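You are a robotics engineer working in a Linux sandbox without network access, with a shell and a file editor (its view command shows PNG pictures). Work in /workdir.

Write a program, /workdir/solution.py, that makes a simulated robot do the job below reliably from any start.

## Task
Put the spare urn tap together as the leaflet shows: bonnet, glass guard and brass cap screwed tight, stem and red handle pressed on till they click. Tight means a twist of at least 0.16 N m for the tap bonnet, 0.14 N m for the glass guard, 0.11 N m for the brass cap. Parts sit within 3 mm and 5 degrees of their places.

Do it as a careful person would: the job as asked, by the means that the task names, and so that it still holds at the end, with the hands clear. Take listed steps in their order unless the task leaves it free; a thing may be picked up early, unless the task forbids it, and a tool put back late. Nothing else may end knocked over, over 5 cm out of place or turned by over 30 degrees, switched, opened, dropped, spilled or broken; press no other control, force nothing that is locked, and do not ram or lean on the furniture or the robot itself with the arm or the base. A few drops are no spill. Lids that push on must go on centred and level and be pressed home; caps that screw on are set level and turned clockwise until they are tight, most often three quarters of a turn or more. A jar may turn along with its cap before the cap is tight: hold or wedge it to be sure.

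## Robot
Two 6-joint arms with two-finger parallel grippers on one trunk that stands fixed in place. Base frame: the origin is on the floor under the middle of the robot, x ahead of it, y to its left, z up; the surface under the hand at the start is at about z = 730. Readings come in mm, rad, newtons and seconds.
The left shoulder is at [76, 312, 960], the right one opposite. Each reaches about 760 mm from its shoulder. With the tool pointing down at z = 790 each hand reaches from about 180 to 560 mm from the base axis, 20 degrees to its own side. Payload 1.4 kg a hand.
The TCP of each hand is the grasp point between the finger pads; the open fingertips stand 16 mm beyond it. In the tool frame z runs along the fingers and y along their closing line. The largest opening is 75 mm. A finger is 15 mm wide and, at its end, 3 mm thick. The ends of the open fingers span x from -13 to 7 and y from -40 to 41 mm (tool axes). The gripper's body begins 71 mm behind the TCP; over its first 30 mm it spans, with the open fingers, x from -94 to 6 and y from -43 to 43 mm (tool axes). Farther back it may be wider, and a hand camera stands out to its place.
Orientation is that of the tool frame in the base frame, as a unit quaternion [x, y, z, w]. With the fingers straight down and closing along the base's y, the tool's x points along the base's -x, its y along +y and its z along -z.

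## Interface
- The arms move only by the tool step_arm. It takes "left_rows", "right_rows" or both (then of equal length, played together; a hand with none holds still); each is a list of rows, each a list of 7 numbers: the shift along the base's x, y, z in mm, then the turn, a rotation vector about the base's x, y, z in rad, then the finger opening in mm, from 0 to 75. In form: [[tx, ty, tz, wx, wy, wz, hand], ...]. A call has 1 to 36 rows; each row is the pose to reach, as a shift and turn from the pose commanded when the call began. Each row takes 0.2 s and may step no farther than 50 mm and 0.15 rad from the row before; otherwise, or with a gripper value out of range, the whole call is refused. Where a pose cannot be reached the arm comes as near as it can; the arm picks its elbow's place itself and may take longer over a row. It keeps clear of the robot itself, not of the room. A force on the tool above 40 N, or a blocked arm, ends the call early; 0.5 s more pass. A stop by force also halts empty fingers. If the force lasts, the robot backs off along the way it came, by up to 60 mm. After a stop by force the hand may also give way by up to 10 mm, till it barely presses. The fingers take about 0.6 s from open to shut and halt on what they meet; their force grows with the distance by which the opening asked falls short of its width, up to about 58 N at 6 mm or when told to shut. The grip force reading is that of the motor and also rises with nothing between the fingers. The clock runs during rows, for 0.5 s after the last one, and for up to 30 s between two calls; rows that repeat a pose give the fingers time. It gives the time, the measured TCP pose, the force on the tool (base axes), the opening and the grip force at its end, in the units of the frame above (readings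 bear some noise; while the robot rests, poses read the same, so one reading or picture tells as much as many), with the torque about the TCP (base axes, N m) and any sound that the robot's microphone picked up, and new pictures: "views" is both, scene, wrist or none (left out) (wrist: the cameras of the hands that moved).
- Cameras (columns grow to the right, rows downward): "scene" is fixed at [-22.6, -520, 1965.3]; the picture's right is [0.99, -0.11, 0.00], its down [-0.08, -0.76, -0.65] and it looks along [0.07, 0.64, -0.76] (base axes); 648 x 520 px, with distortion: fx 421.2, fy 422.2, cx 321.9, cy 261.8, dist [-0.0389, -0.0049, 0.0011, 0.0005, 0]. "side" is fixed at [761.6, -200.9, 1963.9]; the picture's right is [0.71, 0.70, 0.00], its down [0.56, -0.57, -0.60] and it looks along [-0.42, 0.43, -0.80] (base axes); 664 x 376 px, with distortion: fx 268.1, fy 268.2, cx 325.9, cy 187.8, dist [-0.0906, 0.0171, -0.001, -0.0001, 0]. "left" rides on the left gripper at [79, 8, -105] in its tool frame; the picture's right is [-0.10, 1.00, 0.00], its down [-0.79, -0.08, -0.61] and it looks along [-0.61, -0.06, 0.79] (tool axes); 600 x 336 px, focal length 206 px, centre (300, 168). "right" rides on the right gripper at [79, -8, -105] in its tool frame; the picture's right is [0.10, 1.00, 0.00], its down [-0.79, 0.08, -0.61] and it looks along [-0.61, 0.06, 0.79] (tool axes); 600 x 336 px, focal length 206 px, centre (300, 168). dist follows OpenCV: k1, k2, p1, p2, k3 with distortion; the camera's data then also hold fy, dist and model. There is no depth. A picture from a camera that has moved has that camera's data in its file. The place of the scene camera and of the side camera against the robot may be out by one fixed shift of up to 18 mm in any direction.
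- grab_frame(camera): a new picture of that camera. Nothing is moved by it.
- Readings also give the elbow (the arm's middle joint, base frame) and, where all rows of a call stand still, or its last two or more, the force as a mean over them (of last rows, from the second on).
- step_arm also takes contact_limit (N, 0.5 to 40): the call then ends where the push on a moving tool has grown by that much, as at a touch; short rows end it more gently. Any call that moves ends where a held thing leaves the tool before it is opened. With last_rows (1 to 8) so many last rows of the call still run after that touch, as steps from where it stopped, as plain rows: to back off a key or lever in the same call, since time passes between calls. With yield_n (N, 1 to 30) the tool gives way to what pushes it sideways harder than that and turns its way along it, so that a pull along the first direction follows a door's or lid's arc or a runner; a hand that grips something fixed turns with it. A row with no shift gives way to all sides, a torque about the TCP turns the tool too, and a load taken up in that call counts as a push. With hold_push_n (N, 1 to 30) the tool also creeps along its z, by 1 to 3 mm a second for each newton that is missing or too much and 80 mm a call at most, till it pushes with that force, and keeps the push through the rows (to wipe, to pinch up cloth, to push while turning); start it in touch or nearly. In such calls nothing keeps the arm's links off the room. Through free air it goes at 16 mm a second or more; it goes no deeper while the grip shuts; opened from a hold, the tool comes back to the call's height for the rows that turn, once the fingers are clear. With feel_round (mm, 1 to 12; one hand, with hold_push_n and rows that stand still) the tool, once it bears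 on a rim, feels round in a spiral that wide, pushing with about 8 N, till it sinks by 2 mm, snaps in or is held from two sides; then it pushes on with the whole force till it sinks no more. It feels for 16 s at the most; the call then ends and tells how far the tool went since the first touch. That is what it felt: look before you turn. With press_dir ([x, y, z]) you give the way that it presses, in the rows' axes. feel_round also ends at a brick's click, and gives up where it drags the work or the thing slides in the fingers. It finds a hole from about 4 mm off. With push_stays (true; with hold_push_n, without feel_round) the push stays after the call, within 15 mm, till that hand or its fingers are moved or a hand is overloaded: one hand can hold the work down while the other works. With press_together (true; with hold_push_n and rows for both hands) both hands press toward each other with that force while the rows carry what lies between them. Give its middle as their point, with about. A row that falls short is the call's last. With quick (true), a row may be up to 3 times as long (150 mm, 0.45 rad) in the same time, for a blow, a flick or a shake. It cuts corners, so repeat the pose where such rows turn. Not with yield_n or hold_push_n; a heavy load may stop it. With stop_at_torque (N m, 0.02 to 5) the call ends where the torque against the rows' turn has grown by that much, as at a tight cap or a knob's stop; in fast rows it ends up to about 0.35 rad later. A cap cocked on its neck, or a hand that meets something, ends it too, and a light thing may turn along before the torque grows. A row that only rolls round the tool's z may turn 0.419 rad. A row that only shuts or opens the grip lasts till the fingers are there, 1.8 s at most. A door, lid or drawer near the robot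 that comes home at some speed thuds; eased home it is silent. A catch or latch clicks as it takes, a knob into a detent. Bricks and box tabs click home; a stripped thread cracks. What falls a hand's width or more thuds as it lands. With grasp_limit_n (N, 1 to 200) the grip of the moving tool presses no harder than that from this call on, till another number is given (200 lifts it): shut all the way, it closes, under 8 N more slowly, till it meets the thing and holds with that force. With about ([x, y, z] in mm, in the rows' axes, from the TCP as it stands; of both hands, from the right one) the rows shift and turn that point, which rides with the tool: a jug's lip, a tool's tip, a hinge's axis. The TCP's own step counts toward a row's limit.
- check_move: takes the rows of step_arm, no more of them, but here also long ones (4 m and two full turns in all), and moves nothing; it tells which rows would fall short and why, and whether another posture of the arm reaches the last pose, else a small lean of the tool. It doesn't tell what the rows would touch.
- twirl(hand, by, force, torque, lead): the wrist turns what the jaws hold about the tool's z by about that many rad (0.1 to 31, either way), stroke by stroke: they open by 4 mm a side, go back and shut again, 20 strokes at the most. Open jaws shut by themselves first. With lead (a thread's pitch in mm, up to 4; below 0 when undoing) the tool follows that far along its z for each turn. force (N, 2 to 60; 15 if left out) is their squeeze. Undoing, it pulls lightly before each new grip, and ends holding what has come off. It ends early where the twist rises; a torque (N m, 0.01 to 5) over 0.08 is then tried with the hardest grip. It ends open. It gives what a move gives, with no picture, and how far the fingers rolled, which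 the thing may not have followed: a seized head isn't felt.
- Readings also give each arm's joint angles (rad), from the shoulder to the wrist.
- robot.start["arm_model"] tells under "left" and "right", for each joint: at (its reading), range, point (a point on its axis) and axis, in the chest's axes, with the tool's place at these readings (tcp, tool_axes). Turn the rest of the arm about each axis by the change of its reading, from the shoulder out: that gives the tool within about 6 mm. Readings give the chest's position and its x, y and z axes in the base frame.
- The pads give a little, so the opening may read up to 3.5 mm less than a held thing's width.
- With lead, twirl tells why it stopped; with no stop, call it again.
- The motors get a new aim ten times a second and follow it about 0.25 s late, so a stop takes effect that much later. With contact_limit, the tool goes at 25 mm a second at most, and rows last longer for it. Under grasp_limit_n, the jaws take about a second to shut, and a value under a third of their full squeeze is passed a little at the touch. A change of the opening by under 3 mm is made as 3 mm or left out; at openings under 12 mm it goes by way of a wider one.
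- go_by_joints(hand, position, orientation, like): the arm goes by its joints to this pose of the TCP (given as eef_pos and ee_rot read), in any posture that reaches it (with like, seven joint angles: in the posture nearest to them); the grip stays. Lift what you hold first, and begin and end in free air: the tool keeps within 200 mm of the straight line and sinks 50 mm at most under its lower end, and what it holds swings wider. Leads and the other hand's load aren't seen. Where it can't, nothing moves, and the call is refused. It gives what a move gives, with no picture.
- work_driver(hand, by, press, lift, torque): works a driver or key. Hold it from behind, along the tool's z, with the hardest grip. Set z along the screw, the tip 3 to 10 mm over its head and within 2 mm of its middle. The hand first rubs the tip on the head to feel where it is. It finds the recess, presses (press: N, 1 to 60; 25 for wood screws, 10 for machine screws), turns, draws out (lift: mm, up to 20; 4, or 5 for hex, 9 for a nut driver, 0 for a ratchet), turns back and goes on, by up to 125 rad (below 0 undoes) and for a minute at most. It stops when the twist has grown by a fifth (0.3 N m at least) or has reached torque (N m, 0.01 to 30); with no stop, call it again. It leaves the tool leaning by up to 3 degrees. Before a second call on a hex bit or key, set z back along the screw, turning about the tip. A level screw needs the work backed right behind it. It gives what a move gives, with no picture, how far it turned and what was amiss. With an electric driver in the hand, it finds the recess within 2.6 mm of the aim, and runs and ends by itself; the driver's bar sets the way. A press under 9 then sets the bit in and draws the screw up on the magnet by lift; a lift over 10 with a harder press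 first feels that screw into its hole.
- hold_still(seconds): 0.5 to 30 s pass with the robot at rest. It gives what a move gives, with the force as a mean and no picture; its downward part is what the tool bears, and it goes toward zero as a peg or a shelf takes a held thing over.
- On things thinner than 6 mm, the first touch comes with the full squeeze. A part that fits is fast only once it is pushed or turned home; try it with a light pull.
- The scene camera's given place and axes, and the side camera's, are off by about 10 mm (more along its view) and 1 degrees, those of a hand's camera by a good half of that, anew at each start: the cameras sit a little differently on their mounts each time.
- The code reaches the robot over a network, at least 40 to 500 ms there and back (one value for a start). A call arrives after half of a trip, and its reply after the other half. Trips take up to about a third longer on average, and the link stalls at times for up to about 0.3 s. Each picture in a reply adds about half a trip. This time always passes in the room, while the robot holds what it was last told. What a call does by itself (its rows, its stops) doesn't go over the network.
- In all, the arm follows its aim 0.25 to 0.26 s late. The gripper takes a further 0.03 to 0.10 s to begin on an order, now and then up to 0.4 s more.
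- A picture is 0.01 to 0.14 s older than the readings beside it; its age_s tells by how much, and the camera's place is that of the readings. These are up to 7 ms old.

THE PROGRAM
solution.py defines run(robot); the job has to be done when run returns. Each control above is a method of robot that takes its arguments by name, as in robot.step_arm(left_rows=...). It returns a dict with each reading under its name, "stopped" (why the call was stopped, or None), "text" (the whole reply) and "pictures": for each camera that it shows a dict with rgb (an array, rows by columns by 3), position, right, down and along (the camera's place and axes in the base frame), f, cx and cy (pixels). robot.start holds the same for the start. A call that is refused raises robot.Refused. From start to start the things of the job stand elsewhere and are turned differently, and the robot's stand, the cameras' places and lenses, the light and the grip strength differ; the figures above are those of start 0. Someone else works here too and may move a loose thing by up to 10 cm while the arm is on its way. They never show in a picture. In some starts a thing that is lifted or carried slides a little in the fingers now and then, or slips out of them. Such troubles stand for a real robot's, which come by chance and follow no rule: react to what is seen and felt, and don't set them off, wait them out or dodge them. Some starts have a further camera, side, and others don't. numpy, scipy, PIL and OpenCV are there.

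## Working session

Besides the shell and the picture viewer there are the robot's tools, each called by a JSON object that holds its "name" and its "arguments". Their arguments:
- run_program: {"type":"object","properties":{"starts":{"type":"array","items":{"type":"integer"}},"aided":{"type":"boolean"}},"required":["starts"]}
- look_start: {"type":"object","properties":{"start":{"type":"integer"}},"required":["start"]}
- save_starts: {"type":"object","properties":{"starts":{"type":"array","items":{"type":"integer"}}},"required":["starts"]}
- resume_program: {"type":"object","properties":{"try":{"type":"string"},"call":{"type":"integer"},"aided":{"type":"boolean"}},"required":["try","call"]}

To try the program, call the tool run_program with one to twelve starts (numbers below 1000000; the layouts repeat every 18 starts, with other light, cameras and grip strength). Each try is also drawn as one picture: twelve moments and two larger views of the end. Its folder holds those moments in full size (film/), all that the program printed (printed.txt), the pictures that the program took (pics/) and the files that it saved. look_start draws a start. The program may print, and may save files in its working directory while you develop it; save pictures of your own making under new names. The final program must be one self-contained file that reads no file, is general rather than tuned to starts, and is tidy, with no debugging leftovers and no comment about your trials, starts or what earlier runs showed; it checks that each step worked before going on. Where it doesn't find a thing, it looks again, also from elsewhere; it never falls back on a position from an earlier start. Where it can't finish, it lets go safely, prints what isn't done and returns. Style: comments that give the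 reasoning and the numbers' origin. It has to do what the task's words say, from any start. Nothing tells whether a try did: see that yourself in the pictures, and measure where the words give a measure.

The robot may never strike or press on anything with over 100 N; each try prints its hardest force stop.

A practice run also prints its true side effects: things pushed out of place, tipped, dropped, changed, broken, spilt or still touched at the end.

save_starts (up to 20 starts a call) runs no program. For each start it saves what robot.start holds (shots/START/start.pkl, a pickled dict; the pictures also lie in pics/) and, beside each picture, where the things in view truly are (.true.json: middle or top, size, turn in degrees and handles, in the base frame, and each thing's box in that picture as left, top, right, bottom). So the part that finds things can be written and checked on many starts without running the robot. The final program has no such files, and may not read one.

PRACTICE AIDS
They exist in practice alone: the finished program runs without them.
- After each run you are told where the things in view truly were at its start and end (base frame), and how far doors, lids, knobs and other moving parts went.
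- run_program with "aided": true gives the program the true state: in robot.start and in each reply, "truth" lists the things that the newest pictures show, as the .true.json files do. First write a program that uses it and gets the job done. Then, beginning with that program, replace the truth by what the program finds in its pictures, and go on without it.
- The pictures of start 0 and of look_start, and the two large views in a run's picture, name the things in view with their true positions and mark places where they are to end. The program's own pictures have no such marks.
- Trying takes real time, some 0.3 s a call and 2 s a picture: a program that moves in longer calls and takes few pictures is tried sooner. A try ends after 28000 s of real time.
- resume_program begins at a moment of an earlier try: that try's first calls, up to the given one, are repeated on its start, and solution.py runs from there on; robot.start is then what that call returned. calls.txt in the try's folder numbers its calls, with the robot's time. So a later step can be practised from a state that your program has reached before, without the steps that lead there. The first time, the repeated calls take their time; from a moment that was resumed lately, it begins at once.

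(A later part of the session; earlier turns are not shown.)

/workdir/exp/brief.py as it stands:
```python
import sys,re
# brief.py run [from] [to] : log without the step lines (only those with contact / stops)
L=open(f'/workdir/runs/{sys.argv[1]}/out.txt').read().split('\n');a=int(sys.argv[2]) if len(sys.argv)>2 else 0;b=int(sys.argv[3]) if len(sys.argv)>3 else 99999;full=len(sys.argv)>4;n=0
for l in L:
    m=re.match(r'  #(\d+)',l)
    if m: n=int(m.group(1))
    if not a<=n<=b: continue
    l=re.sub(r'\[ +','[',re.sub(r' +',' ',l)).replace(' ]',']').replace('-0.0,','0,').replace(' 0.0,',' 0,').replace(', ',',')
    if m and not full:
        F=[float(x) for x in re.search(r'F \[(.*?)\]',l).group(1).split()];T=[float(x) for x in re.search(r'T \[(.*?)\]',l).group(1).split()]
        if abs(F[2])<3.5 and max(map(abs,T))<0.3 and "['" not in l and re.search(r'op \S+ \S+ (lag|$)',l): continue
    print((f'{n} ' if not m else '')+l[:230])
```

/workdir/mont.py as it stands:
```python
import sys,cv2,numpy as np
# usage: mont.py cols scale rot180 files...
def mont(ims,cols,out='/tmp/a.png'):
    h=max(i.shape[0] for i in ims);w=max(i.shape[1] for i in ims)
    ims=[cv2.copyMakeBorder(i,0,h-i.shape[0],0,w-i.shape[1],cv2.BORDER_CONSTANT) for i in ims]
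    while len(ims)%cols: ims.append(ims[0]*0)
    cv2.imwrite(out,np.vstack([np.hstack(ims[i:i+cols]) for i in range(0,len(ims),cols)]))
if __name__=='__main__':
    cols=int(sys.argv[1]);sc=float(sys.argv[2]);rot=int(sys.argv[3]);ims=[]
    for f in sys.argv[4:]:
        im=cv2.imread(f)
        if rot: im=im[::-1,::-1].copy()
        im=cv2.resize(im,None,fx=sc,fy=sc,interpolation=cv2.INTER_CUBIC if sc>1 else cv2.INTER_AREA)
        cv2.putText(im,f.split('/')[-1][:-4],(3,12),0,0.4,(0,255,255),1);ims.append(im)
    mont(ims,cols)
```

```bash
cd /workdir && python3 exp/brief.py 011_start0 45 | cut -c1-200
```

```text
48 [('seat','[-1.5 1.8 4.9] tilt179:0 z22'),('stem','[-0.4 1.9 -0.4] tilt98:97 z15'),('spring','[0.7 2.6 -2.3] tilt168:0 z16'),('bonnet','[-0.2 1.7 -1.7] tilt15:15 z24'),('handle','[-2.6 3.6 2.9] tilt
48 CHECKPOINT survey call 48
48 ===== seat
51  sight l seat sup0.93 seen1.00 moved [0. 0. -0.2 0. 0.3 -1.1] err [-0.4 1.1 -2.] tilt1:0 z22
51  sight l seat sup0.94 seen1.00 moved [0. -0. 0.3 0.3 0.1 0.6] err [-0.3 1. -1.7] tilt1:0 z22
51 located [557.8 215.5 751.2] z[0.01 0. 1.] yaw-0.5 [-0.3 1. -1.7] tilt1:0 z22
51 plan left alpha 30.00000000000001 [3. 0. 15.79] cost 1.7119200219073385 w 20.90117552603933
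53  sight l seat sup0.94 seen1.00 moved [0.1 0.2 0.3 0.4 0.2 0.] err [-0.1 1.3 -1.4] tilt1:0 z22
55  sight l seat sup0.43 seen0.89 moved [-0.1 -0.1 0. 0.2 0.5 -0.] err [-0.2 1.2 -1.4] tilt2:0 z22
60  sight l seat sup0.39 seen0.90 moved [-0.1 0.3 -0. 0.5 0.3 0.1] err [-0.3 1.5 -1.5] tilt2:0 z22
68  sight l seat sup0.42 seen0.61 moved [0.9 -0.2 0.1 -0.1 -0.1 0.] err [-0.1 1.1 -1.1] tilt2:0 z53
68 fit cost 1.4915668718714854 leave 4.931435174913142
70  sight l seat sup0.47 seen0.61 moved [1. -0.5 -0.7 -1.5 -2.7 -0.] err [1.7 -0. -3.2] tilt3:2 z124
74  sight r seat sup0.27 seen0.59 moved [-1.5 0.7 1.1 0.8 1.6 0.] err [0.2 0.9 -1.7] tilt2:1 z114
74  sight l seat sup0.52 seen0.61 moved [-0.1 0. -0.5 0.3 0.6 0.] err [0.1 0.8 -2.4] tilt2:1 z114
82  sight r seat sup0.33 seen0.36 moved [-1.5 0.8 0.1 -0.1 -0.1 0.] err [-1.9 0.2 -2.3] tilt1:2 z101
82  sight l seat sup0.57 seen0.50 moved [0.1 -0. 0.1 0.2 0. 0.] err [-0.9 1.2 -2.4] tilt1:2 z101
 #93 t183 step l (1,[0.9,0.1,-0.3,0,0,0,0.0]) p [520. -15.5 832.5] F [-2. 1.3 4.1] T [-0.02 -0.01 -0.02] op 19.8 10.9 lag [-2.8 1.7 0.6 0.3 0.5 -0.2]
93 entered False 89.6 gate 95.7 until 89.5 ([520.0,-24.0,822.0],125.0,1)
93  sight r seat sup0.38 seen0.15 moved [-0.2 0.1 0. -0. -0. 0.] err [-0.1 1.5 -2.7] tilt0:1 z92
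93  sight l seat sup0.48 seen0.21 moved [0. -0. 0.1 0.1 0.3 0.] err [-0.4 1. -2.6] tilt0:1 z92
96  TRUTH moved silicone seat [520.0,-24.0,822.0] [520.0,-24.0,810.0] tilt 0
97  sight l seat sup0.91 seen0.45 moved [-0.1 -0.1 -1.4 0.1 -0.1 -0.] err [-0.3 1.1 -1.4] tilt0:0 z80
97  sight r seat sup0.46 seen0.38 moved [-0. -0. -0.4 -0.1 -0.1 -0.] err [-0.3 1.1 -1.8] tilt0:0 z80
97 DONE seat ([520.0,-24.0,810.0],125.0,0) stand ([517.0,15.0,776.0],4.0,0)
97 CHECKPOINT seat call 99
97 ===== stem
102  sight l stem sup0.66 seen1.00 moved [0.1 -0.1 -0.1 0.4 0.3 -0.6] err [-0.3 1.8 -1.4] tilt97:97 z15
102  sight l stem sup0.67 seen1.00 moved [-0.1 0.1 0.1 -0.5 -0.3 0.4] err [-0.5 2. -1.3] tilt97:97 z15
102 located [426.3 323.1 744.9] z[0.92 0.38 -0.13] yaw-67.7 [-0.5 2. -1.3] tilt97:97 z15
102 plan left alpha 75.00000000000001 [8.16 0. 13.59] cost 3.5662156447706286 w 7.031459583550276
 #104 t208 step l (12,[14.1,18.5,26.7,-0.6,0.8,-0.2,18.0]) p [449.2 332.1 827.9] F [-5.4 -1.2 0.3] T [0.04 0.04 0.02] op 17.7 0.0 ['left hand out of reach,approached as far as the arm can: row 11 (row
 #105 t209 step l (1,[-1.5,1.1,-11.3,-0.1,0,0,18.0]) p [447.6 331.6 825.5] F [-1.1 0.2 1.4] T [0.03 0.03 -0.01] op 17.7 0.1 ['left hand out of reach,approached as far as the arm can: row 1 (row 1: joi
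105 TROUBLE the left arm was stopped on its way
109  sight l stem sup0.76 seen1.00 moved [0.1 0.1 -0.1 -0.7 0.2 0.7] err [0.1 2.1 -1.6] tilt97:97 z15
109  sight l stem sup0.73 seen1.00 moved [-0.1 -0.1 0.2 -0. -0.7 -0.5] err [-0. 1.9 -1.5] tilt97:97 z15
109 located [426.8 323.1 744.7] z[0.92 0.38 -0.12] yaw-67.1 [-0. 1.9 -1.5] tilt97:97 z15
109 plan left alpha 75.00000000000001 [8.16 0. 13.59] cost 3.4801000635510198 w 7.031459583550276
 #111 t231 step l (17,[29.8,9.7,0.7,0.2,0.9,1.5,18.0]) p [446.7 333.3 816.3] F [-5.9 -2.3 1.5] T [0. -0.05 -0.06] op 17.7 0.1 ['left hand out of reach,approached as far as the arm can: row 16 (row 16:
112  sight l stem sup0.83 seen0.91 moved [-0. -0.3 0.1 0.1 0.2 -0.1] err [-0.2 1.5 -1.4] tilt97:97 z15
114  sight l stem sup0.72 seen1.00 moved [0.2 -0.4 0.2 -0.9 -0.2 0.1] err [0. 1.2 -1.2] tilt97:97 z15
119  sight l stem sup0.72 seen1.00 moved [-0.1 0.2 0.2 0.2 0.3 -0.1] err [-0.1 1.4 -1.] tilt97:97 z15
 #124 t247 step l (1,[0.3,0.2,-1.2,0,0,0,18.0]) p [440.2 324.9 759.9] F [-4.2 0.3 3.6] T [0.02 -0.05 0.05] op 17.7 0.1 lag [-2.3 1.6 3.2 0.3 1.3 0.8]
127  sight l stem sup0.80 seen0.64 moved [-1.3 -0.4 0.7 -0. -0. -0.2] err [0.5 3. -1.1] tilt97:99 z46
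127 fit cost 1.9856720827828371 leave 5.197751139907037
 #130 t259 step l (22,[80.5,-339.6,78.4,0,-1.8,-0.6,0.0]) p [435. 327. 816.8] F [2.6 0.1 -0.2] T [-0.02 -0.04 -0.02] op 6.8 48.3 ['left hand out of reach,approached as far as the arm can: row 2 (row 2
131  sight l stem sup0.79 seen0.63 moved [0.4 -0.2 -0.4 1.2 1.6 -0.] err [-0.6 2. -1.2] tilt2:2 z143
135  sight r seat sup0.77 seen0.39 moved [0.1 -0.1 -0.2 -0. -0. 0.] err [-0.2 1. -2.] tilt0:0 z80
135  sight r stem sup0.82 seen0.85 moved [1.2 -0.7 -0.1 -0.2 -0.1 -0.1] err [-0.1 0.1 -1.4] tilt0:0 z134
135  sight l seat sup0.65 seen0.41 moved [0. 0. 0.1 0.6 -0.3 -0.] err [-0.2 1. -1.9] tilt1:0 z80
135  sight l stem sup0.78 seen0.63 moved [0. -0. -0.1 0.1 -0. -0.] err [-0.2 -0. -1.5] tilt0:0 z134
143  sight r seat sup0.45 seen0.32 moved [0. -0. -0. -0. -0. -0.] err [-0.2 1. -2.] tilt1:0 z80
143  sight r stem sup0.77 seen0.84 moved [-0. -0. -0.5 -0.1 -0.1 -0.2] err [0.7 0.5 -1.6] tilt0:1 z124
143  sight l seat sup0.65 seen0.35 moved [-0. -0. 0.1 -0.2 0.1 0.] err [-0.2 0.9 -1.9] tilt1:0 z80
143  sight l stem sup0.84 seen0.63 moved [-0. 0. 0. 0. 0. -0.] err [0.6 0.5 -1.5] tilt0:1 z124
165 entered True 104.2 gate 120.3 until 103 ([520.0,-23.0,836.0],128.0,1)
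165  sight r seat sup0.51 seen0.18 moved [0. -0. -0. -0. 0. -0.] err [-0.1 0.9 -2.1] tilt1:0 z80
165  sight r stem sup0.70 seen0.52 moved [0. 0.1 0.4 -0.1 -0.2 -0.] err [0.1 -0.8 -1.6] tilt1:1 z106
165  sight l seat sup0.87 seen0.33 moved [-0. -0. 0. 0.1 0.1 0.] err [-0.2 0.9 -2.] tilt1:0 z80
165  sight l stem sup0.84 seen0.24 moved [-0. -0.1 -0. 0. -0. 0.] err [0.1 -0.7 -1.7] tilt1:1 z106
 #168 t309 step l (2,[0.1,-1.1,6.1,0,0,0,0.0]) p [516. -13.8 840.3] F [2.9 -0.8 -3.7] T [-0.01 -0.08 -0.03] op 6.8 48.4 lag [-1.2 -0.2 2.4 -0.1 -0.2 -0.]
169 push 4 103.4
 #170 t314 step l (6,[-9.8,6.7,-19.1,0,0.1,0,0.0]) p [514.4 -11.9 835.3] F [0.9 -1.2 5.6] T [-0.05 -0.1 0.01] op 6.8 48.4 lag [15.7 -10.9 36.3 -4.4 -6.9 -0.3]
170 push 8 101.4
 #171 t316 step l (6,[-10.9,7.4,-18.1,0,0.1,0,0.0]) p [513.3 -10.1 832.5] F [6.9 -4.1 5.5] T [-0.18 -0.27 -0.02] op 6.8 48.4 lag [25.4 -16.4 51.7 -6.6 -10.3 -0.1]
171 push 12 98.5
 #172 t318 step l (6,[-11.9,8.0,-17.1,0,0.1,0,0.0]) p [511.8 -9.3 828.9] F [1.3 -1.4 14.4] T [-0.06 -0.16 0.01] op 6.8 48.8 lag [35.9 -23.7 65.2 -8.7 -13.5 -0.2]
172 push 16 94.7
 #173 t320 step l (6,[-12.9,8.7,-16.0,0,0.1,0,0.0]) p [511. -8.3 827.2] F [5.2 -3.8 15.5] T [-0.17 -0.2 0.05] op 6.8 48.4 lag [47.9 -31.3 79.4 -11.2 -17. 0.]
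173 push 20 93.0
 #174 t323 step l (7,[-17.3,11.6,-18.2,0.1,0.1,0,0.0]) p [515. -13.1 837.] F [0.5 0.7 1.8] T [-0.04 -0.02 -0.01] op 6.8 48.4 stopped in row 7 (left hand): the arm was blocked; the commanded pose is no
174 push 25 103.7
174  sight r seat sup0.28 seen0.16 BAD moved [0. 0. 0. 0. 0. 0.] err [0.8 -0.1 -2.1] tilt1:0 z80
174  sight r stem sup0.61 seen0.53 moved [0.5 -0. 0.7 0.1 0.1 0.] err [-0.6 -0.2 -1.7] tilt1:1 z106
174  sight l seat sup0.85 seen0.32 moved [-0. -0. 0. 0. 0.1 0.] err [0.8 -0.1 -2.] tilt1:0 z80
174  sight l stem sup0.80 seen0.22 moved [0. 0. -0. 0. 0.1 -0.] err [-0.4 0.1 -1.8] tilt1:1 z106
 #177 t326 step l (1,[0.0,0,0,0,0,0,0.0]) p [515.1 -13.2 837.1] F [0.4 -0.3 2.] T [-0.08 -0.04 0.] op 6.8 48.2 ['stops so far: 1'] lag [0.1 -0.1 0.1 0. 0.1 -0.]
 #178 t328 step l (1,[0.1,-0.1,0.1,0,0,0,0.0]) p [515.1 -13.2 837.1] F [0.1 -0.6 1.4] T [-0.11 -0.05 -0.01] op 6.8 48.3 ['stops so far: 1'] lag [0. 0. 0. 0. -0. -0.]
 #179 t329 step l (1,[0.0,0,0,0,0,0,18.0]) {'grasp_limit_n': 200} p [510.6 -9.8 826.1] F [-1.2 1. 1.4] T [-0.06 -0.01 -0.01] op 17.7 0.1 ['stops so far: 1'] lag [-4.5 3.4 -11. 1.7 2.3 0.1]
 #180 t331 step l (5,[-23.5,16.6,31.6,0,0,0,18.0]) p [486.7 7.5 854.6] F [2.2 -2. -2.9] T [-0.05 -0.03 0.04] op 17.7 0.2 ['stops so far: 1'] lag [-4.9 4.1 -14.1 2.1 2.7 -0.1]
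180  sight l stem sup0.80 seen0.69 moved [-0. -0. -0.5 -0.1 0.1 -0.] err [0.8 0.2 -1.5] tilt0:0 z106
180  sight r stem sup0.80 seen0.67 moved [-0.3 0.1 -0.2 -0.1 -0. 0.1] err [0.5 0.3 -1.7] tilt0:0 z106
180 DONE stem ([519.0,-23.0,836.0],128.0,0) stand ([517.0,15.0,776.0],4.0,0)
180 CHECKPOINT stem call 182
180 ===== spring
 #183 t337 step l (14,[110.2,304.9,-53.2,0.3,0.9,0.6,18.0]) p [595. 313. 802.9] F [-7.2 -0.4 -0.3] T [0.02 0.05 -0.01] op 17.7 0.1 ['stops so far: 1'] lag [-6.9 4.7 -12.6 0.1 3.5 -0.4]
 #185 t341 step l (12,[5.1,-15.4,-5.8,0.2,-0.1,1.1,18.0]) p [599.4 297. 793.7] F [3.3 -0.3 -0.6] T [-0.05 0.01 0.] op 17.7 0.0 ['stops so far: 1'] lag [-7.5 4.1 -16. -3.4 2.2 -0.3]
185  sight l spring sup0.51 seen0.79 moved [-0.1 -0.1 -0.1 0.9 0.3 -0.2] err [0.7 2.8 -1.7] tilt3:0 z16
185  sight l spring sup0.72 seen0.74 moved [0.1 -0. -0. -0.6 -0.9 0.3] err [0.8 2.8 -1.7] tilt2:0 z16
185 located [607.7 315.3 745.5] z[0.04 -0. 1.] yaw0.1 [0.8 2.8 -1.7] tilt2:0 z16
185 plan left alpha 37.5 [0.94 0. 11.17] cost 1.2762291601332785 w 12.87751699115013
 #187 t350 step l (12,[-15.2,20.9,-4.8,0,-0.1,-1.1,23.9]) p [584.3 318.3 788.7] F [4.7 0.4 -1.5] T [-0.04 0.02 0.05] op 23.9 0.0 ['stops so far: 1'] lag [-7.4 4.4 -16.2 0.1 4.1 0.1]
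187  sight l spring sup0.69 seen0.77 moved [0.3 0.9 0.1 0.4 -0. -0.1] err [1.2 3.7 -1.6] tilt2:0 z16
 #189 t352 step l (4,[9.2,1.2,-33.9,0,0,0,23.9]) p [592.8 319.1 757.3] F [-5.4 -0.4 2.6] T [-0.02 0.06 0.01] op 23.9 0.0 ['stops so far: 1'] lag [-8.1 4.1 -13.6 -0.1 4. 0.2]
189  sight l spring sup0.42 seen0.71 moved [0. 0.3 -0.1 1.4 -0.1 0.1] err [1.3 4.1 -1.6] tilt3:0 z16
 #191 t354 step l (1,[3.9,-1.5,-0.9,0,0,0,23.9]) p [597.6 317.9 756.3] F [1.1 -0.3 0.7] T [0. 0.05 0.03] op 23.9 0.0 ['stops so far: 1'] lag [-7.2 4.4 -13.7 -0.2 3.9 -0.]
 #192 t356 step l (1,[3.1,-1.7,-1.0,0,0,0,23.9]) p [601. 316. 756.2] F [-3.2 -1.2 0.8] T [-0.05 -0.03 -0.01] op 23.9 0.0 ['stops so far: 1'] lag [-6.8 4.1 -12.8 -0.1 4.2 -0.1]
 #193 t357 step l (1,[3.7,-1.1,-2.0,0,0,0,23.9]) p [604.5 314.6 753.3] F [2.6 -0.3 0.1] T [0. 0.03 0.01] op 23.9 0.1 ['stops so far: 1'] lag [-7. 3.8 -13.7 -0. 3.9 -0.]
 #194 t358 step l (1,[0.4,0.5,0.7,0,0,0,23.9]) p [604.6 315.2 753.4] F [-0.2 -0.1 -0.4] T [-0.01 -0.04 -0.01] op 23.9 0.0 ['stops so far: 1'] lag [-7.3 4. -14.3 0. 3.7 0.]
 #195 t359 step l (1,[0.3,-0.1,0.6,0,0,0,23.9]) p [607.2 315.4 755.4] F [-5.2 -0.2 1.7] T [0. -0.04 0.01] op 23.9 0.1 ['stops so far: 1'] lag [-4.9 4.3 -12.9 -0. 3.6 0.1]
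195  sight l spring sup0.56 seen0.80 moved [-0. -0.6 0. 0.4 0.1 -0.3] err [1.3 2.6 -1.4] tilt3:0 z16
 #197 t361 step l (1,[-0.4,-0.4,-2.2,0,0,0,23.9]) p [607.1 314.3 753.5] F [-2.8 0. 0.7] T [-0.02 0.05 0.01] op 23.9 0.0 ['stops so far: 1'] lag [-4.6 3.6 -12.6 -0.1 3.7 -0.]
 #198 t363 step l (1,[-0.8,0.3,-2.5,0,0,0,23.9]) p [604.7 315.4 750.3] F [1.7 -0.6 0.9] T [-0.03 0.04 0.] op 23.9 0.0 ['stops so far: 1'] lag [-6.2 4.4 -13.3 -0.1 3.9 0.1]
 #199 t364 step l (1,[1.2,-1.2,-1.5,0,0,0,23.9]) p [606.1 314.4 749.6] F [-5. 0.3 2.9] T [-0.05 0. 0.] op 23.7 0.0 ['stops so far: 1'] lag [-6. 4.5 -12.4 -0.3 4. 0.1]
 #200 t365 step l (1,[-0.2,-0.1,-0.8,0,0,0,23.9]) p [606.4 314. 749.6] F [0.8 0.3 1.3] T [0. 0.07 -0.01] op 23.7 0.1 ['stops so far: 1'] lag [-5.6 4.3 -11.6 0. 3.8 -0.1]
 #201 t366 step l (1,[-0.4,0.3,-0.8,0,0,0,23.9]) p [607.2 314.2 749.6] F [-0.7 0.1 4.] T [0. 0.03 0.] op 23.9 0.0 ['stops so far: 1'] lag [-4.3 4.1 -10.8 0.3 3.4 -0.3]
 #202 t368 step l (3,[-4.3,4.1,-10.8,0,0.1,0,23.9]) p [613. 317.4 747.8] F [-5.3 -0.7 9.3] T [-0.09 -0.1 0.02] op 23.9 0.0 ['stops so far: 1'] lag [5.8 3.2 -1.8 0. 0.6 -0.1]
202  TRUTH moved tap spring [608.0,312.0,746.0] [615.0,313.0,746.0] tilt 0
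202  TRUTH moved first tap parts board [519.0,247.0,740.0] [525.0,249.0,740.0] tilt 0
 #203 t370 step l (1,[0.0,0,0,0,0,0,0.0]) {'grasp_limit_n': 10} p [613.9 316.2 748.1] F [-0.5 -0.5 11.6] T [-0.07 -0.02 -0.01] op 13.5 8.9 ['stops so far: 1'] lag [6.7 2. -1.5 -0.6 0.5 -0.3]
 #204 t372 step l (5,[6.6,2.3,33.5,0,0,0,0.0]) p [606.9 319. 766.3] F [0.6 -0.6 -2.7] T [-0.03 -0.02 0.02] op 13.5 8.9 ['stops so far: 1'] lag [-6.9 2.5 -16.8 -0.1 3.8 0.1]
204  sight l spring sup0.49 seen0.74 moved [1.3 -0. 1.3 -0. 0.6 0.] err [-5.7 4. 2.7] tilt7:4 z31
204 fit cost 1.2108722850874192 leave inf
 #206 t377 step r (14,[-297.2,-280.0,38.3,-0.2,0.8,-0.5,0.0]) p [270.7 -379.9 930.4] F [-1.4 1.7 -1.5] T [-0.06 0. 0.] op 0.0 43.2 ['stops so far: 1'] lag [0.1 0.5 2.2 -0. -0.2 -0.1]
 #207 t380 step l (12,[-88.8,-335.5,111.7,-0.1,0,-0.6,0.0]) p [521.9 -13.9 881.] F [-1.4 1.7 -1.1] T [0.01 -0.03 0.] op 13.3 7.8 ['stops so far: 1'] lag [-3.2 5.2 -13.8 2.9 2.6 -0.3]
207  sight l spring sup0.70 seen0.63 moved [1.8 -1.3 -0.3 0.7 0.8 -0.] err [-2.5 3. -0.4] tilt5:2 z145
 #209 t382 step l (1,[-2.2,0.8,-8.7,0,0,0,0.0]) p [522.9 -16.6 877.3] F [5.2 -3.4 2.7] T [0.02 -0.04 -0.02] op 13.3 7.7 ['stops so far: 1'] lag [0.1 1.7 -8.8 1.8 1.3 -0.4]
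 #210 t384 step r (1,[0.0,0,0,0,0,0,0.0]) {'grasp_limit_n': 200} p [270.7 -379.7 930.3] F [-0.1 0.1 0.4] T [-0.01 -0.02 -0.01] op 0.0 43.4 ['stops so far: 1'] lag [0.1 0.7 2.1 0.1 -0.2 0.]
 #211 t388 step r (14,[112.0,332.2,36.9,0.2,-1.0,0.2,0.0]) p [381. -49. 964.1] F [2. 3. 0.8] T [-0.02 0.06 0.04] op 0.0 43.6 ['stops so far: 1'] lag [-1.6 -0.8 -1.1 -0.5 0.5 0.2]
211  sight r stem sup0.88 seen0.60 moved [0. -0.1 -0.1 -0. 0. 0.] err [-0.5 0.2 -1.8] tilt0:0 z106
211  sight r spring sup0.40 seen0.45 moved [-0.2 0.2 -0.2 -0.4 -0.5 -0.] err [-2.9 3.1 -0.4] tilt2:1 z139
211  sight l stem sup0.97 seen0.52 moved [0.2 0.2 -0.1 -0. -0. -0.] err [-0.4 0.4 -1.9] tilt0:0 z106
211  sight l spring sup0.61 seen0.66 moved [0.5 -0.3 0.3 0.5 0.6 0.] err [-2.8 2.7 0.2] tilt3:1 z139
 #214 t390 step l (1,[1.6,-1.4,1.9,0,0,0,0.0]) p [517.8 -13.8 872.] F [5.7 -3.2 1.1] T [0.05 0.03 -0.02] op 13.3 7.6 ['stops so far: 1'] lag [-6.6 5.9 -16. 2.9 3.1 -0.6]
 #215 t392 step l (2,[5.2,-3.9,6.6,0,0,0,0.0]) p [522.7 -18.1 878.5] F [6.4 -4.5 0.1] T [0.02 0.05 0.01] op 13.3 7.2 ['stops so far: 1'] lag [-6.9 5.5 -16.1 2.8 3.1 -0.4]
 #216 t393 step l (1,[0.5,0.4,-0.2,0,0,0,0.0]) p [522.6 -18.2 878.2] F [4.7 -2.4 0.5] T [0.04 0.01 0.] op 13.3 7.3 ['stops so far: 1'] lag [-7.5 5. -16.1 2.7 3.2 -0.1]
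 #217 t394 step l (1,[0.6,0.5,0.1,0,0,0,0.0]) p [523.5 -17.7 878.1] F [-0.6 1.3 -0.8] T [-0.01 0.02 0.04] op 13.3 7.1 ['stops so far: 1'] lag [-7.3 5. -16.3 2.7 3.1 -0.2]
217  sight r stem sup0.79 seen0.65 moved [0.1 -0.1 -0. 0. 0. 0.] err [-0.4 0.3 -2.] tilt0:2 z106
217  sight r spring sup0.28 seen0.53 moved [-0. 0. -0. -0. -0.1 -0.] err [-2.3 3.6 -0.] tilt0:4 z143
217  sight l stem sup0.96 seen0.65 moved [0.1 0.1 0.1 0.1 -0. -0.] err [-0.2 0.4 -1.9] tilt0:2 z106
217  sight l spring sup0.55 seen0.67 moved [0.2 -0.1 -0.1 0.3 0.5 0.] err [-3.1 3.2 -0.3] tilt0:4 z143
 #220 t397 step l (1,[0.9,0.3,-1.6,0,0,0,0.0]) p [525.3 -17.2 878.] F [3.6 -2. 0.7] T [0.05 0.03 0.] op 13.3 6.7 ['stops so far: 1'] lag [-6.4 5.3 -14.8 2.6 3.2 -0.1]
 #221 t398 step l (1,[-0.9,-0.3,-1.6,0,0,0,0.0]) p [525.8 -18.6 877.6] F [3.1 -2.2 1.3] T [0.03 0.02 0.01] op 13.3 7.8 ['stops so far: 1'] lag [-5. 4.2 -13.6 2.3 2.8 0.]
 #222 t400 step l (1,[-1.4,1.1,-1.3,0,0,0,0.0]) p [524.5 -18.1 877.4] F [1.4 -1.5 0.2] T [0.01 0.02 0.03] op 13.3 7.3 ['stops so far: 1'] lag [-4.9 3.6 -12.5 2.2 2.4 -0.2]
 #223 t401 step l (1,[-0.1,0.6,0,0,0,0,0.0]) p [523.8 -16.9 878.] F [-4.4 2.6 -0.8] T [0.01 -0.07 0.02] op 13.3 7.3 ['stops so far: 1'] lag [-5.5 4.2 -11.9 2.2 2.6 -0.3]
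 #224 t402 step l (1,[0.5,-0.6,-0.5,0,0,0,0.0]) p [523.8 -17.1 877.1] F [1.3 -0.9 1.2] T [0.03 0.01 0.03] op 13.3 7.3 ['stops so far: 1'] lag [-6. 4.6 -12.3 2.2 2.7 -0.5]
 #225 t403 step l (1,[0.5,-0.4,0.3,0,0,0,0.0]) p [523. -18.4 877.2] F [-0.9 0.8 1.] T [0.07 0. -0.02] op 13.3 6.8 ['stops so far: 1'] lag [-7.3 3.8 -12.5 2.1 2.8 -0.4]
 #226 t405 step l (1,[1.3,0.9,0.2,0,0,0,0.0]) p [525.4 -18.7 877.6] F [-4.8 1.5 -0.8] T [-0.03 0.01 0.02] op 13.3 7.0 ['stops so far: 1'] lag [-6.3 2.6 -12.3 2.2 2.9 -0.4]
 #227 t406 step l (1,[-1.1,1.2,-0.2,0,0,0,0.0]) p [525.6 -18.2 877.4] F [5.1 -3.1 2.7] T [0.02 0.07 -0.01] op 13.3 7.1 ['stops so far: 1'] lag [-5. 1.9 -12.4 2.1 2.6 -0.3]
 #228 t407 step l (1,[-0.1,0,-2.0,0,0,0,0.0]) p [526.7 -19.1 877.5] F [4.9 -3.2 1.8] T [0.05 0.05 -0.03] op 13.3 7.3 ['stops so far: 1'] lag [-3.8 1. -10.3 1.8 2.2 -0.3]
 #229 t408 step l (1,[-1.2,0.9,-4.1,0,0,0,0.0]) p [527.5 -19.2 876.2] F [-2.9 1.9 3.4] T [-0.04 -0.04 0.04] op 13.3 6.8 ['stops so far: 1'] lag [-1.8 -0.1 -7.5 1.3 1.6 -0.3]
229 entered False 141.1 gate 140.1 until 105 ([526.0,-28.0,873.0],29.0,3)
229  sight r stem sup0.69 seen0.66 moved [0.1 -0.1 -0. 0. 0. 0.] err [-1.2 1.3 -1.9] tilt0:2 z106
229  sight r spring sup0.25 seen0.53 moved [0.1 -0.2 -0.2 0.1 0.1 -0.] err [-3. 3.7 -2.] tilt1:3 z143
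229  sight l stem sup0.95 seen0.68 moved [0.1 0. 0. 0.1 0.1 -0.] err [-1.1 1.3 -1.9] tilt0:2 z106
229  sight l spring sup0.64 seen0.66 moved [0.2 -0.1 0.2 0.7 0.7 -0.] err [-3. 3.2 -1.3] tilt0:3 z143
 #232 t411 step l (1,[0.0,0,0,0,0,0,23.9]) {'grasp_limit_n': 200} p [523.7 -16.5 871.3] F [-5.1 5.1 -1.7] T [-0.03 -0.04 0.] op 24.2 0.0 ['heard: thud','stops so far: 1'] lag [-5.6 2.6 -12.4 2. 2.7 -0
232  TRUTH moved tap spring [526.0,-28.0,873.0] [592.0,-138.0,746.0] tilt 0
 #233 t413 step l (5,[-18.2,11.9,41.9,0,0,0,23.9]) p [504.8 -3.6 909.] F [0.4 -1. -2.3] T [-0.03 -0.04 0.03] op 24.2 0.1 ['stops so far: 1'] lag [-6.3 3.6 -16.7 2.2 2.9 -0.2]
233  sight l spring sup0.14 seen0.69 BAD moved [0. 0. 0. 0. 0. 0.] err [-72.2 115.2 89.] tilt0:0 z16
233  sight r spring sup0.07 seen0.24 BAD moved [0. 0. 0. 0. 0. 0.] err [-72.2 115.2 89.] tilt0:0 z16
233 DONE spring ([592.0,-138.0,746.0],-57.0,0) stand ([517.0,15.0,776.0],4.0,0)
233 CHECKPOINT spring call 235
233 real 424 cpu 59 MB 315
233 
```

```bash
cd /workdir && grep "#174" runs/011_start0/out.txt | cut -c150-600; grep "#104" runs/011_start0/out.txt | cut -c150-500; cd runs/011_start0 && python3 ../../mont.py 5 1 0 v0187l_spring* v0195l_spring* v0204l_spring* v0207l_spring* v0211r_spring* v0211l_spring* v0217r_spring* v0217l_spring* v0229r_spring* v0229l_spring*; cd ../..; sed -i 's/and "\[.\" not in l/and not re.search(r"\\[.(?!stops so)[a-z]",l)/' exp/brief.py; cat exp/brief.py | tail -4
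```

```text
row 7 (left hand): the arm was blocked; the commanded pose is now the measured one ['stops so far: 1', 'stopped in row 7 (left hand): the arm was blocked; the commanded pose is now the measured one'] lag [ 69.2 -47.8 107.5 -16.2 -24.2   0.2]
and out of reach, approached as far as the arm can: row 11 (row 11: joint 4 at its end (1 is at the shoulder); short by 4.0 mm and 0.052 rad)'] lag [ 1.3 -1.  11.7  3.  -2.1  0. ]
    if m and not full:
        F=[float(x) for x in re.search(r'F \[(.*?)\]',l).group(1).split()];T=[float(x) for x in re.search(r'T \[(.*?)\]',l).group(1).split()]
        if abs(F[2])<3.5 and max(map(abs,T))<0.3 and not re.search(r"\[.(?!stops so)[a-z]",l) and re.search(r'op \S+ \S+ (lag|$)',l): continue
    print((f'{n} ' if not m else '')+l[:230])[ WARN:0@0.008] global loadsave.cpp:275 findDecoder imread_('v0187l_spring*'): can't open/read file: check file path/integrity
Traceback (most recent call last):
  File "/workdir/runs/011_start0/../../mont.py", line 13, in <module>
    im=cv2.resize(im,None,fx=sc,fy=sc,interpolation=cv2.INTER_CUBIC if sc>1 else cv2.INTER_AREA)
cv2.error: OpenCV(4.12.0) /io/opencv/modules/imgproc/src/resize.cpp:4208: error: (-215:Assertion failed) !ssize.empty() in function 'resize'
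```

View /tmp/a.png

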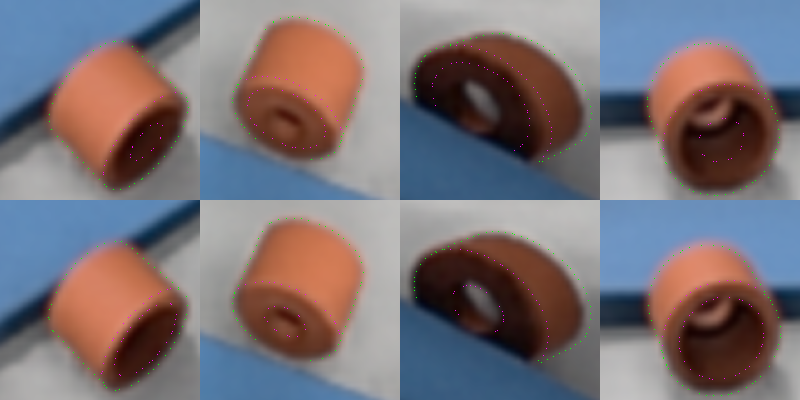

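```bash
cd /workdir/runs/011_start0 && python3 ../../mont.py 6 0.8 0 $(ls v*_spring* | head -14 | tail -12); ls v*_spring* | head -14 | tail -12| tr '\n' ' '
```

```text
v0188l_spring0.69.jpg v0190l_spring0.42.jpg v0196l_spring0.56.jpg v0205l_spring0.49.jpg v0208l_spring0.70.jpg v0212r_spring0.40.jpg v0213l_spring0.61.jpg v0218r_spring0.28.jpg v0219l_spring0.55.jpg v0230r_spring0.25.jpg v0231l_spring0.64.jpg v0234l_spring0.14.jpg 
```

View /tmp/a.png

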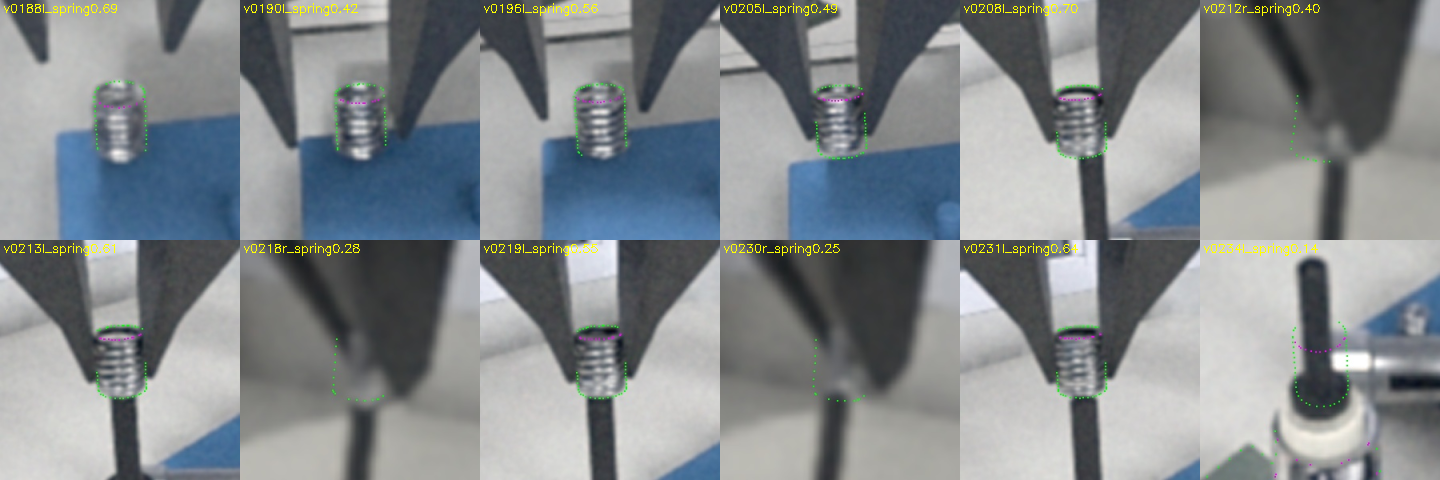

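```bash
cd /workdir && grep -n "TROUBLE\|=====\|^plan\|^fit cost\|TRUTH moved tap serv\|^push\|entered" runs/011_start10/out.txt | cut -c1-150 | head -40; echo; for s in 3 8; do grep "TROUBLE\|=====\|^plan\|^fit cost\|^push\|entered" runs/011_start$s/out.txt | cut -c1-110|uniq -c; done
```

```text
31:===== seat
37:plan left alpha 37.5 [ 3.98  0.   15.14] cost 1.8621867233410354 w 20.90117552603933
56:fit cost 1.5968601226471142 leave 4.956899132482233
80:entered True 89.2 gate 95.7 until 88.9 ([557.0, -5.0, 821.0], -73.0, 0)
90:===== stem
97:plan left alpha 135.0 [5.57 0.   6.43] cost 8.714590661050618 w 7.031459583550276
113:fit cost inf leave 5.1150580339786895
115:    TRUTH moved tap service stand [537.0, 27.0, 776.0] [398.0, -164.0, 776.0] tilt 0
148:plan left alpha 135.0 [5.57 0.   6.43] cost 17.314621978676048 w 7.031459583550276
161:TROUBLE the fingers missed the stem
172:    TRUTH moved tap service stand [398.0, -164.0, 776.0] [418.0, -126.0, 776.0] tilt 0
178:TROUBLE the stem is not in sight
192:TROUBLE the stem is not in sight
202:TROUBLE the stem is not in sight
220:plan right alpha -127.5 [-2.29  0.   12.89] cost 9.09718062707213 w 7.031459583550276
231:TROUBLE the stem is not where it was
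239:    say('=====',st.name);pl,g,T=fetch(b,st);f=Fitting(pl,g,T);f.approach()

      1 ===== seat
      1 plan left alpha 30.00000000000001 [ 3.    0.   15.79] cost 1.5496816271344633 w 20.90117552603933
      1 fit cost 1.3545687998251748 leave 4.784764373618412
      1 entered True 87.9 gate 95.7 until 87.9 ([527.0, 71.0, 821.0], -88.0, 1)
      1 ===== stem
      6 TROUBLE no hand can take the stem where it lies
      1     say('=====',st.name);pl,g,T=fetch(b,st);f=Fitting(pl,g,T);f.approach()
      1 ===== seat
      1 plan left alpha 67.50000000000003 [ 6.81  0.   14.44] cost 3.729860544277507 w 20.90117552603933
      1 fit cost 2.4989143084115395 leave 5.552610416693918
      1 entered True 84.2 gate 95.7 until 84.5 ([515.0, 1.0, 816.0], 103.0, 2)
      1 ===== stem
      1 plan left alpha 67.50000000000003 [-0.58  0.   13.88] cost 4.163748389567793 w 7.031459583550276
      1 TROUBLE the fingers missed the stem
      1 plan left alpha 67.50000000000003 [-0.58  0.   13.88] cost 4.473048433211526 w 7.031459583550276
      1 TROUBLE the fingers missed the stem
      1 plan left alpha 67.50000000000003 [-0.58  0.   13.88] cost 3.802076691697931 w 7.031459583550276
      1 fit cost 1.6302930739487989 leave 5.223205958508799
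      1 entered False 117.5 gate 120.3 until 103 ([515.0, 0.0, 849.0], 101.0, 0)
      1 push 4 112.2
      1 push 8 105.5
      1 push 12 101.8
      1 push 16 99.8
      1 push 20 95.5
      1 push 25 92.9
      1 push 30 105.7
      1 ===== spring
      5 TROUBLE no hand can take the spring where it lies
      1 plan left alpha 59.99999999999997 [ 1.96  0.   15.5 ] cost 3.0460694860650808 w 12.87751699115013
      1 TROUBLE the spring is not where it was
      1     say('=====',st.name);pl,g,T=fetch(b,st);f=Fitting(pl,g,T);f.approach()
```

```bash
cd /workdir && sed -n 112,118p runs/011_start10/out.txt | cut -c1-330; python3 exp/brief.py 011_start8 98 200 full | grep -v "sight" | awk 'NR>6' | grep -B3 "missed" | cut -c1-170 | head -9;  python3 exp/brief.py 011_start8 98 260 full | grep -B4 -A9 "entered False" | grep -v sight| cut -c1-170
```

```text
    sight l stem sup0.73 seen0.85  moved [ 0.7 -1.3  0.8 -0.2 -0.1 -0.3] err [-1.2  3.   0.6] tilt110:110 z44
fit cost inf leave 5.1150580339786895
  #120 t173 step l (19, [-370.6, -451.2, -17.9, -0.5, 0.1, -0.2, 0.0])  p [ 369.7 -173.4  821. ] F [18.8  3.6  9.9] T [ 0.06 -0.04 -0.02] op 6.0 30.1   lag [ 68.8  -5.5  48.6  -4.2 -16.7   9.6]
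    TRUTH moved tap service stand [537.0, 27.0, 776.0] [398.0, -164.0, 776.0] tilt 0
    TRUTH moved silicone seat [558.0, -6.0, 810.0] [363.0, -178.0, 811.0] tilt 9
    TRUTH moved rubber bush [543.0, -289.0, 741.0] [545.0, -375.0, 740.0] tilt 90
    TRUTH moved sight glass tube [529.0, -240.0, 783.0] [519.0, -331.0, 783.0] tilt 0
 #122 t209 step l (1,[0.0,0,0,0,0,0,18.0]) {'grasp_limit_n': 200} p [411.8 324.7 753.5] F [2.7 -2. 1.7] T [-0.06 -0.03 0.] op 17.9 0.0 lag [0.4 1.4 1.4 0.7 -0.6 -0.1]
122  TRUTH moved tap spring [430.0,303.0,746.0] [447.0,301.0,746.0] tilt 0
 #123 t211 step l (6,[0.0,-14.0,49.1,0,0,0,18.0]) p [410.8 310. 800.3] F [0.8 0.4 -2.7] T [-0.01 -0.05 -0.01] op 17.9 0.1 lag [-0.6 0.7 -0.9 0.6 0. -0.2]
123 TROUBLE the fingers missed the stem
--
 #141 t246 step l (1,[0.0,0,0,0,0,0,0.0]) {'grasp_limit_n': 40} p [411.7 327.5 753.6] F [-0.9 -1.3 1.3] T [0.03 -0.03 0.04] op 0.0 0.1 stopped in row 1 (left hand): the h
 #142 t247 step l (1,[0.0,0,0,0,0,0,18.0]) {'grasp_limit_n': 200} p [412. 327.5 753.9] F [-0.4 -0.3 1.6] T [0. 0.01 -0.02] op 17.9 0.0 lag [0.3 0. 0.3 0.1 -0.1 -0.]
 #143 t249 step l (5,[-0.1,-12.6,46.9,0,0,0.1,18.0]) p [410.9 315.8 799.9] F [1.2 1.1 -2.2] T [0.01 -0.03 -0.05] op 17.9 0.0 lag [-0.7 0.9 -0.6 0.5 0.4 -0.4]
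143 TROUBLE the fingers missed the stem
 #186 t312 step l (1,[0.3,-0.6,0.9,0,0,0,0.0]) p [504.1 8.3 859.2] F [0. -0.3 -2.9] T [-0.03 -0.05 -0.02] op 6.5 34.5 lag [0.3 0.5 -2. 0.1 0.3 0.3]
 #187 t313 step l (1,[-0.1,0,-2.0,0,0,0,0.0]) p [503.5 7.9 858.6] F [-0.2 0. -0.1] T [0.01 0. -0.01] op 6.5 35.8 lag [-0.3 0.1 -0.6 0.1 0.3 0.1]
 #188 t314 step l (1,[0.4,0.5,-3.4,0,0,0,0.0]) p [504.2 8.6 855.7] F [-3.2 2.5 1.8] T [0.02 0.03 0.] op 6.5 35.0 lag [0. 0.3 -0.1 0.1 0.4 0.2]
 #189 t315 step l (1,[-0.3,-0.2,-2.5,0,0,0,0.0]) p [504. 7.8 853.8] F [-0.7 0.9 3.4] T [0.06 0.06 0.] op 6.5 35.2 lag [0.1 -0.3 0.4 0.1 0.5 0.3]
189 entered False 117.5 gate 120.3 until 103 ([515.0,0,849.0],101.0,0)
 #192 t317 step l (1,[0.1,-0.3,0.4,0,0,0,0.0]) p [504. 8. 854.1] F [0. 0.1 -0.3] T [-0.01 -0.01 0.03] op 6.5 35.1 lag [0. 0.2 0.3 0.1 -0. -0.1]
 #193 t319 step l (6,[-10.1,6.6,-17.1,0,0.1,0,0.0]) p [501.5 9. 849.] F [1.3 -0.1 2.3] T [-0.08 -0.11 -0.01] op 6.5 35.3 lag [7.6 -5.4 12.3 -1.7 -2.7 -0.1]
193 push 4 112.2
 #194 t322 step l (6,[-11.0,7.2,-16.2,0,0.1,0,0.0]) p [498.3 10.3 842.8] F [4.2 -1.9 1.9] T [-0.11 -0.19 -0.06] op 6.5 35.6 lag [15.4 -11.4 22.3 -3.2 -4.9 0.]
194 push 8 105.5
```

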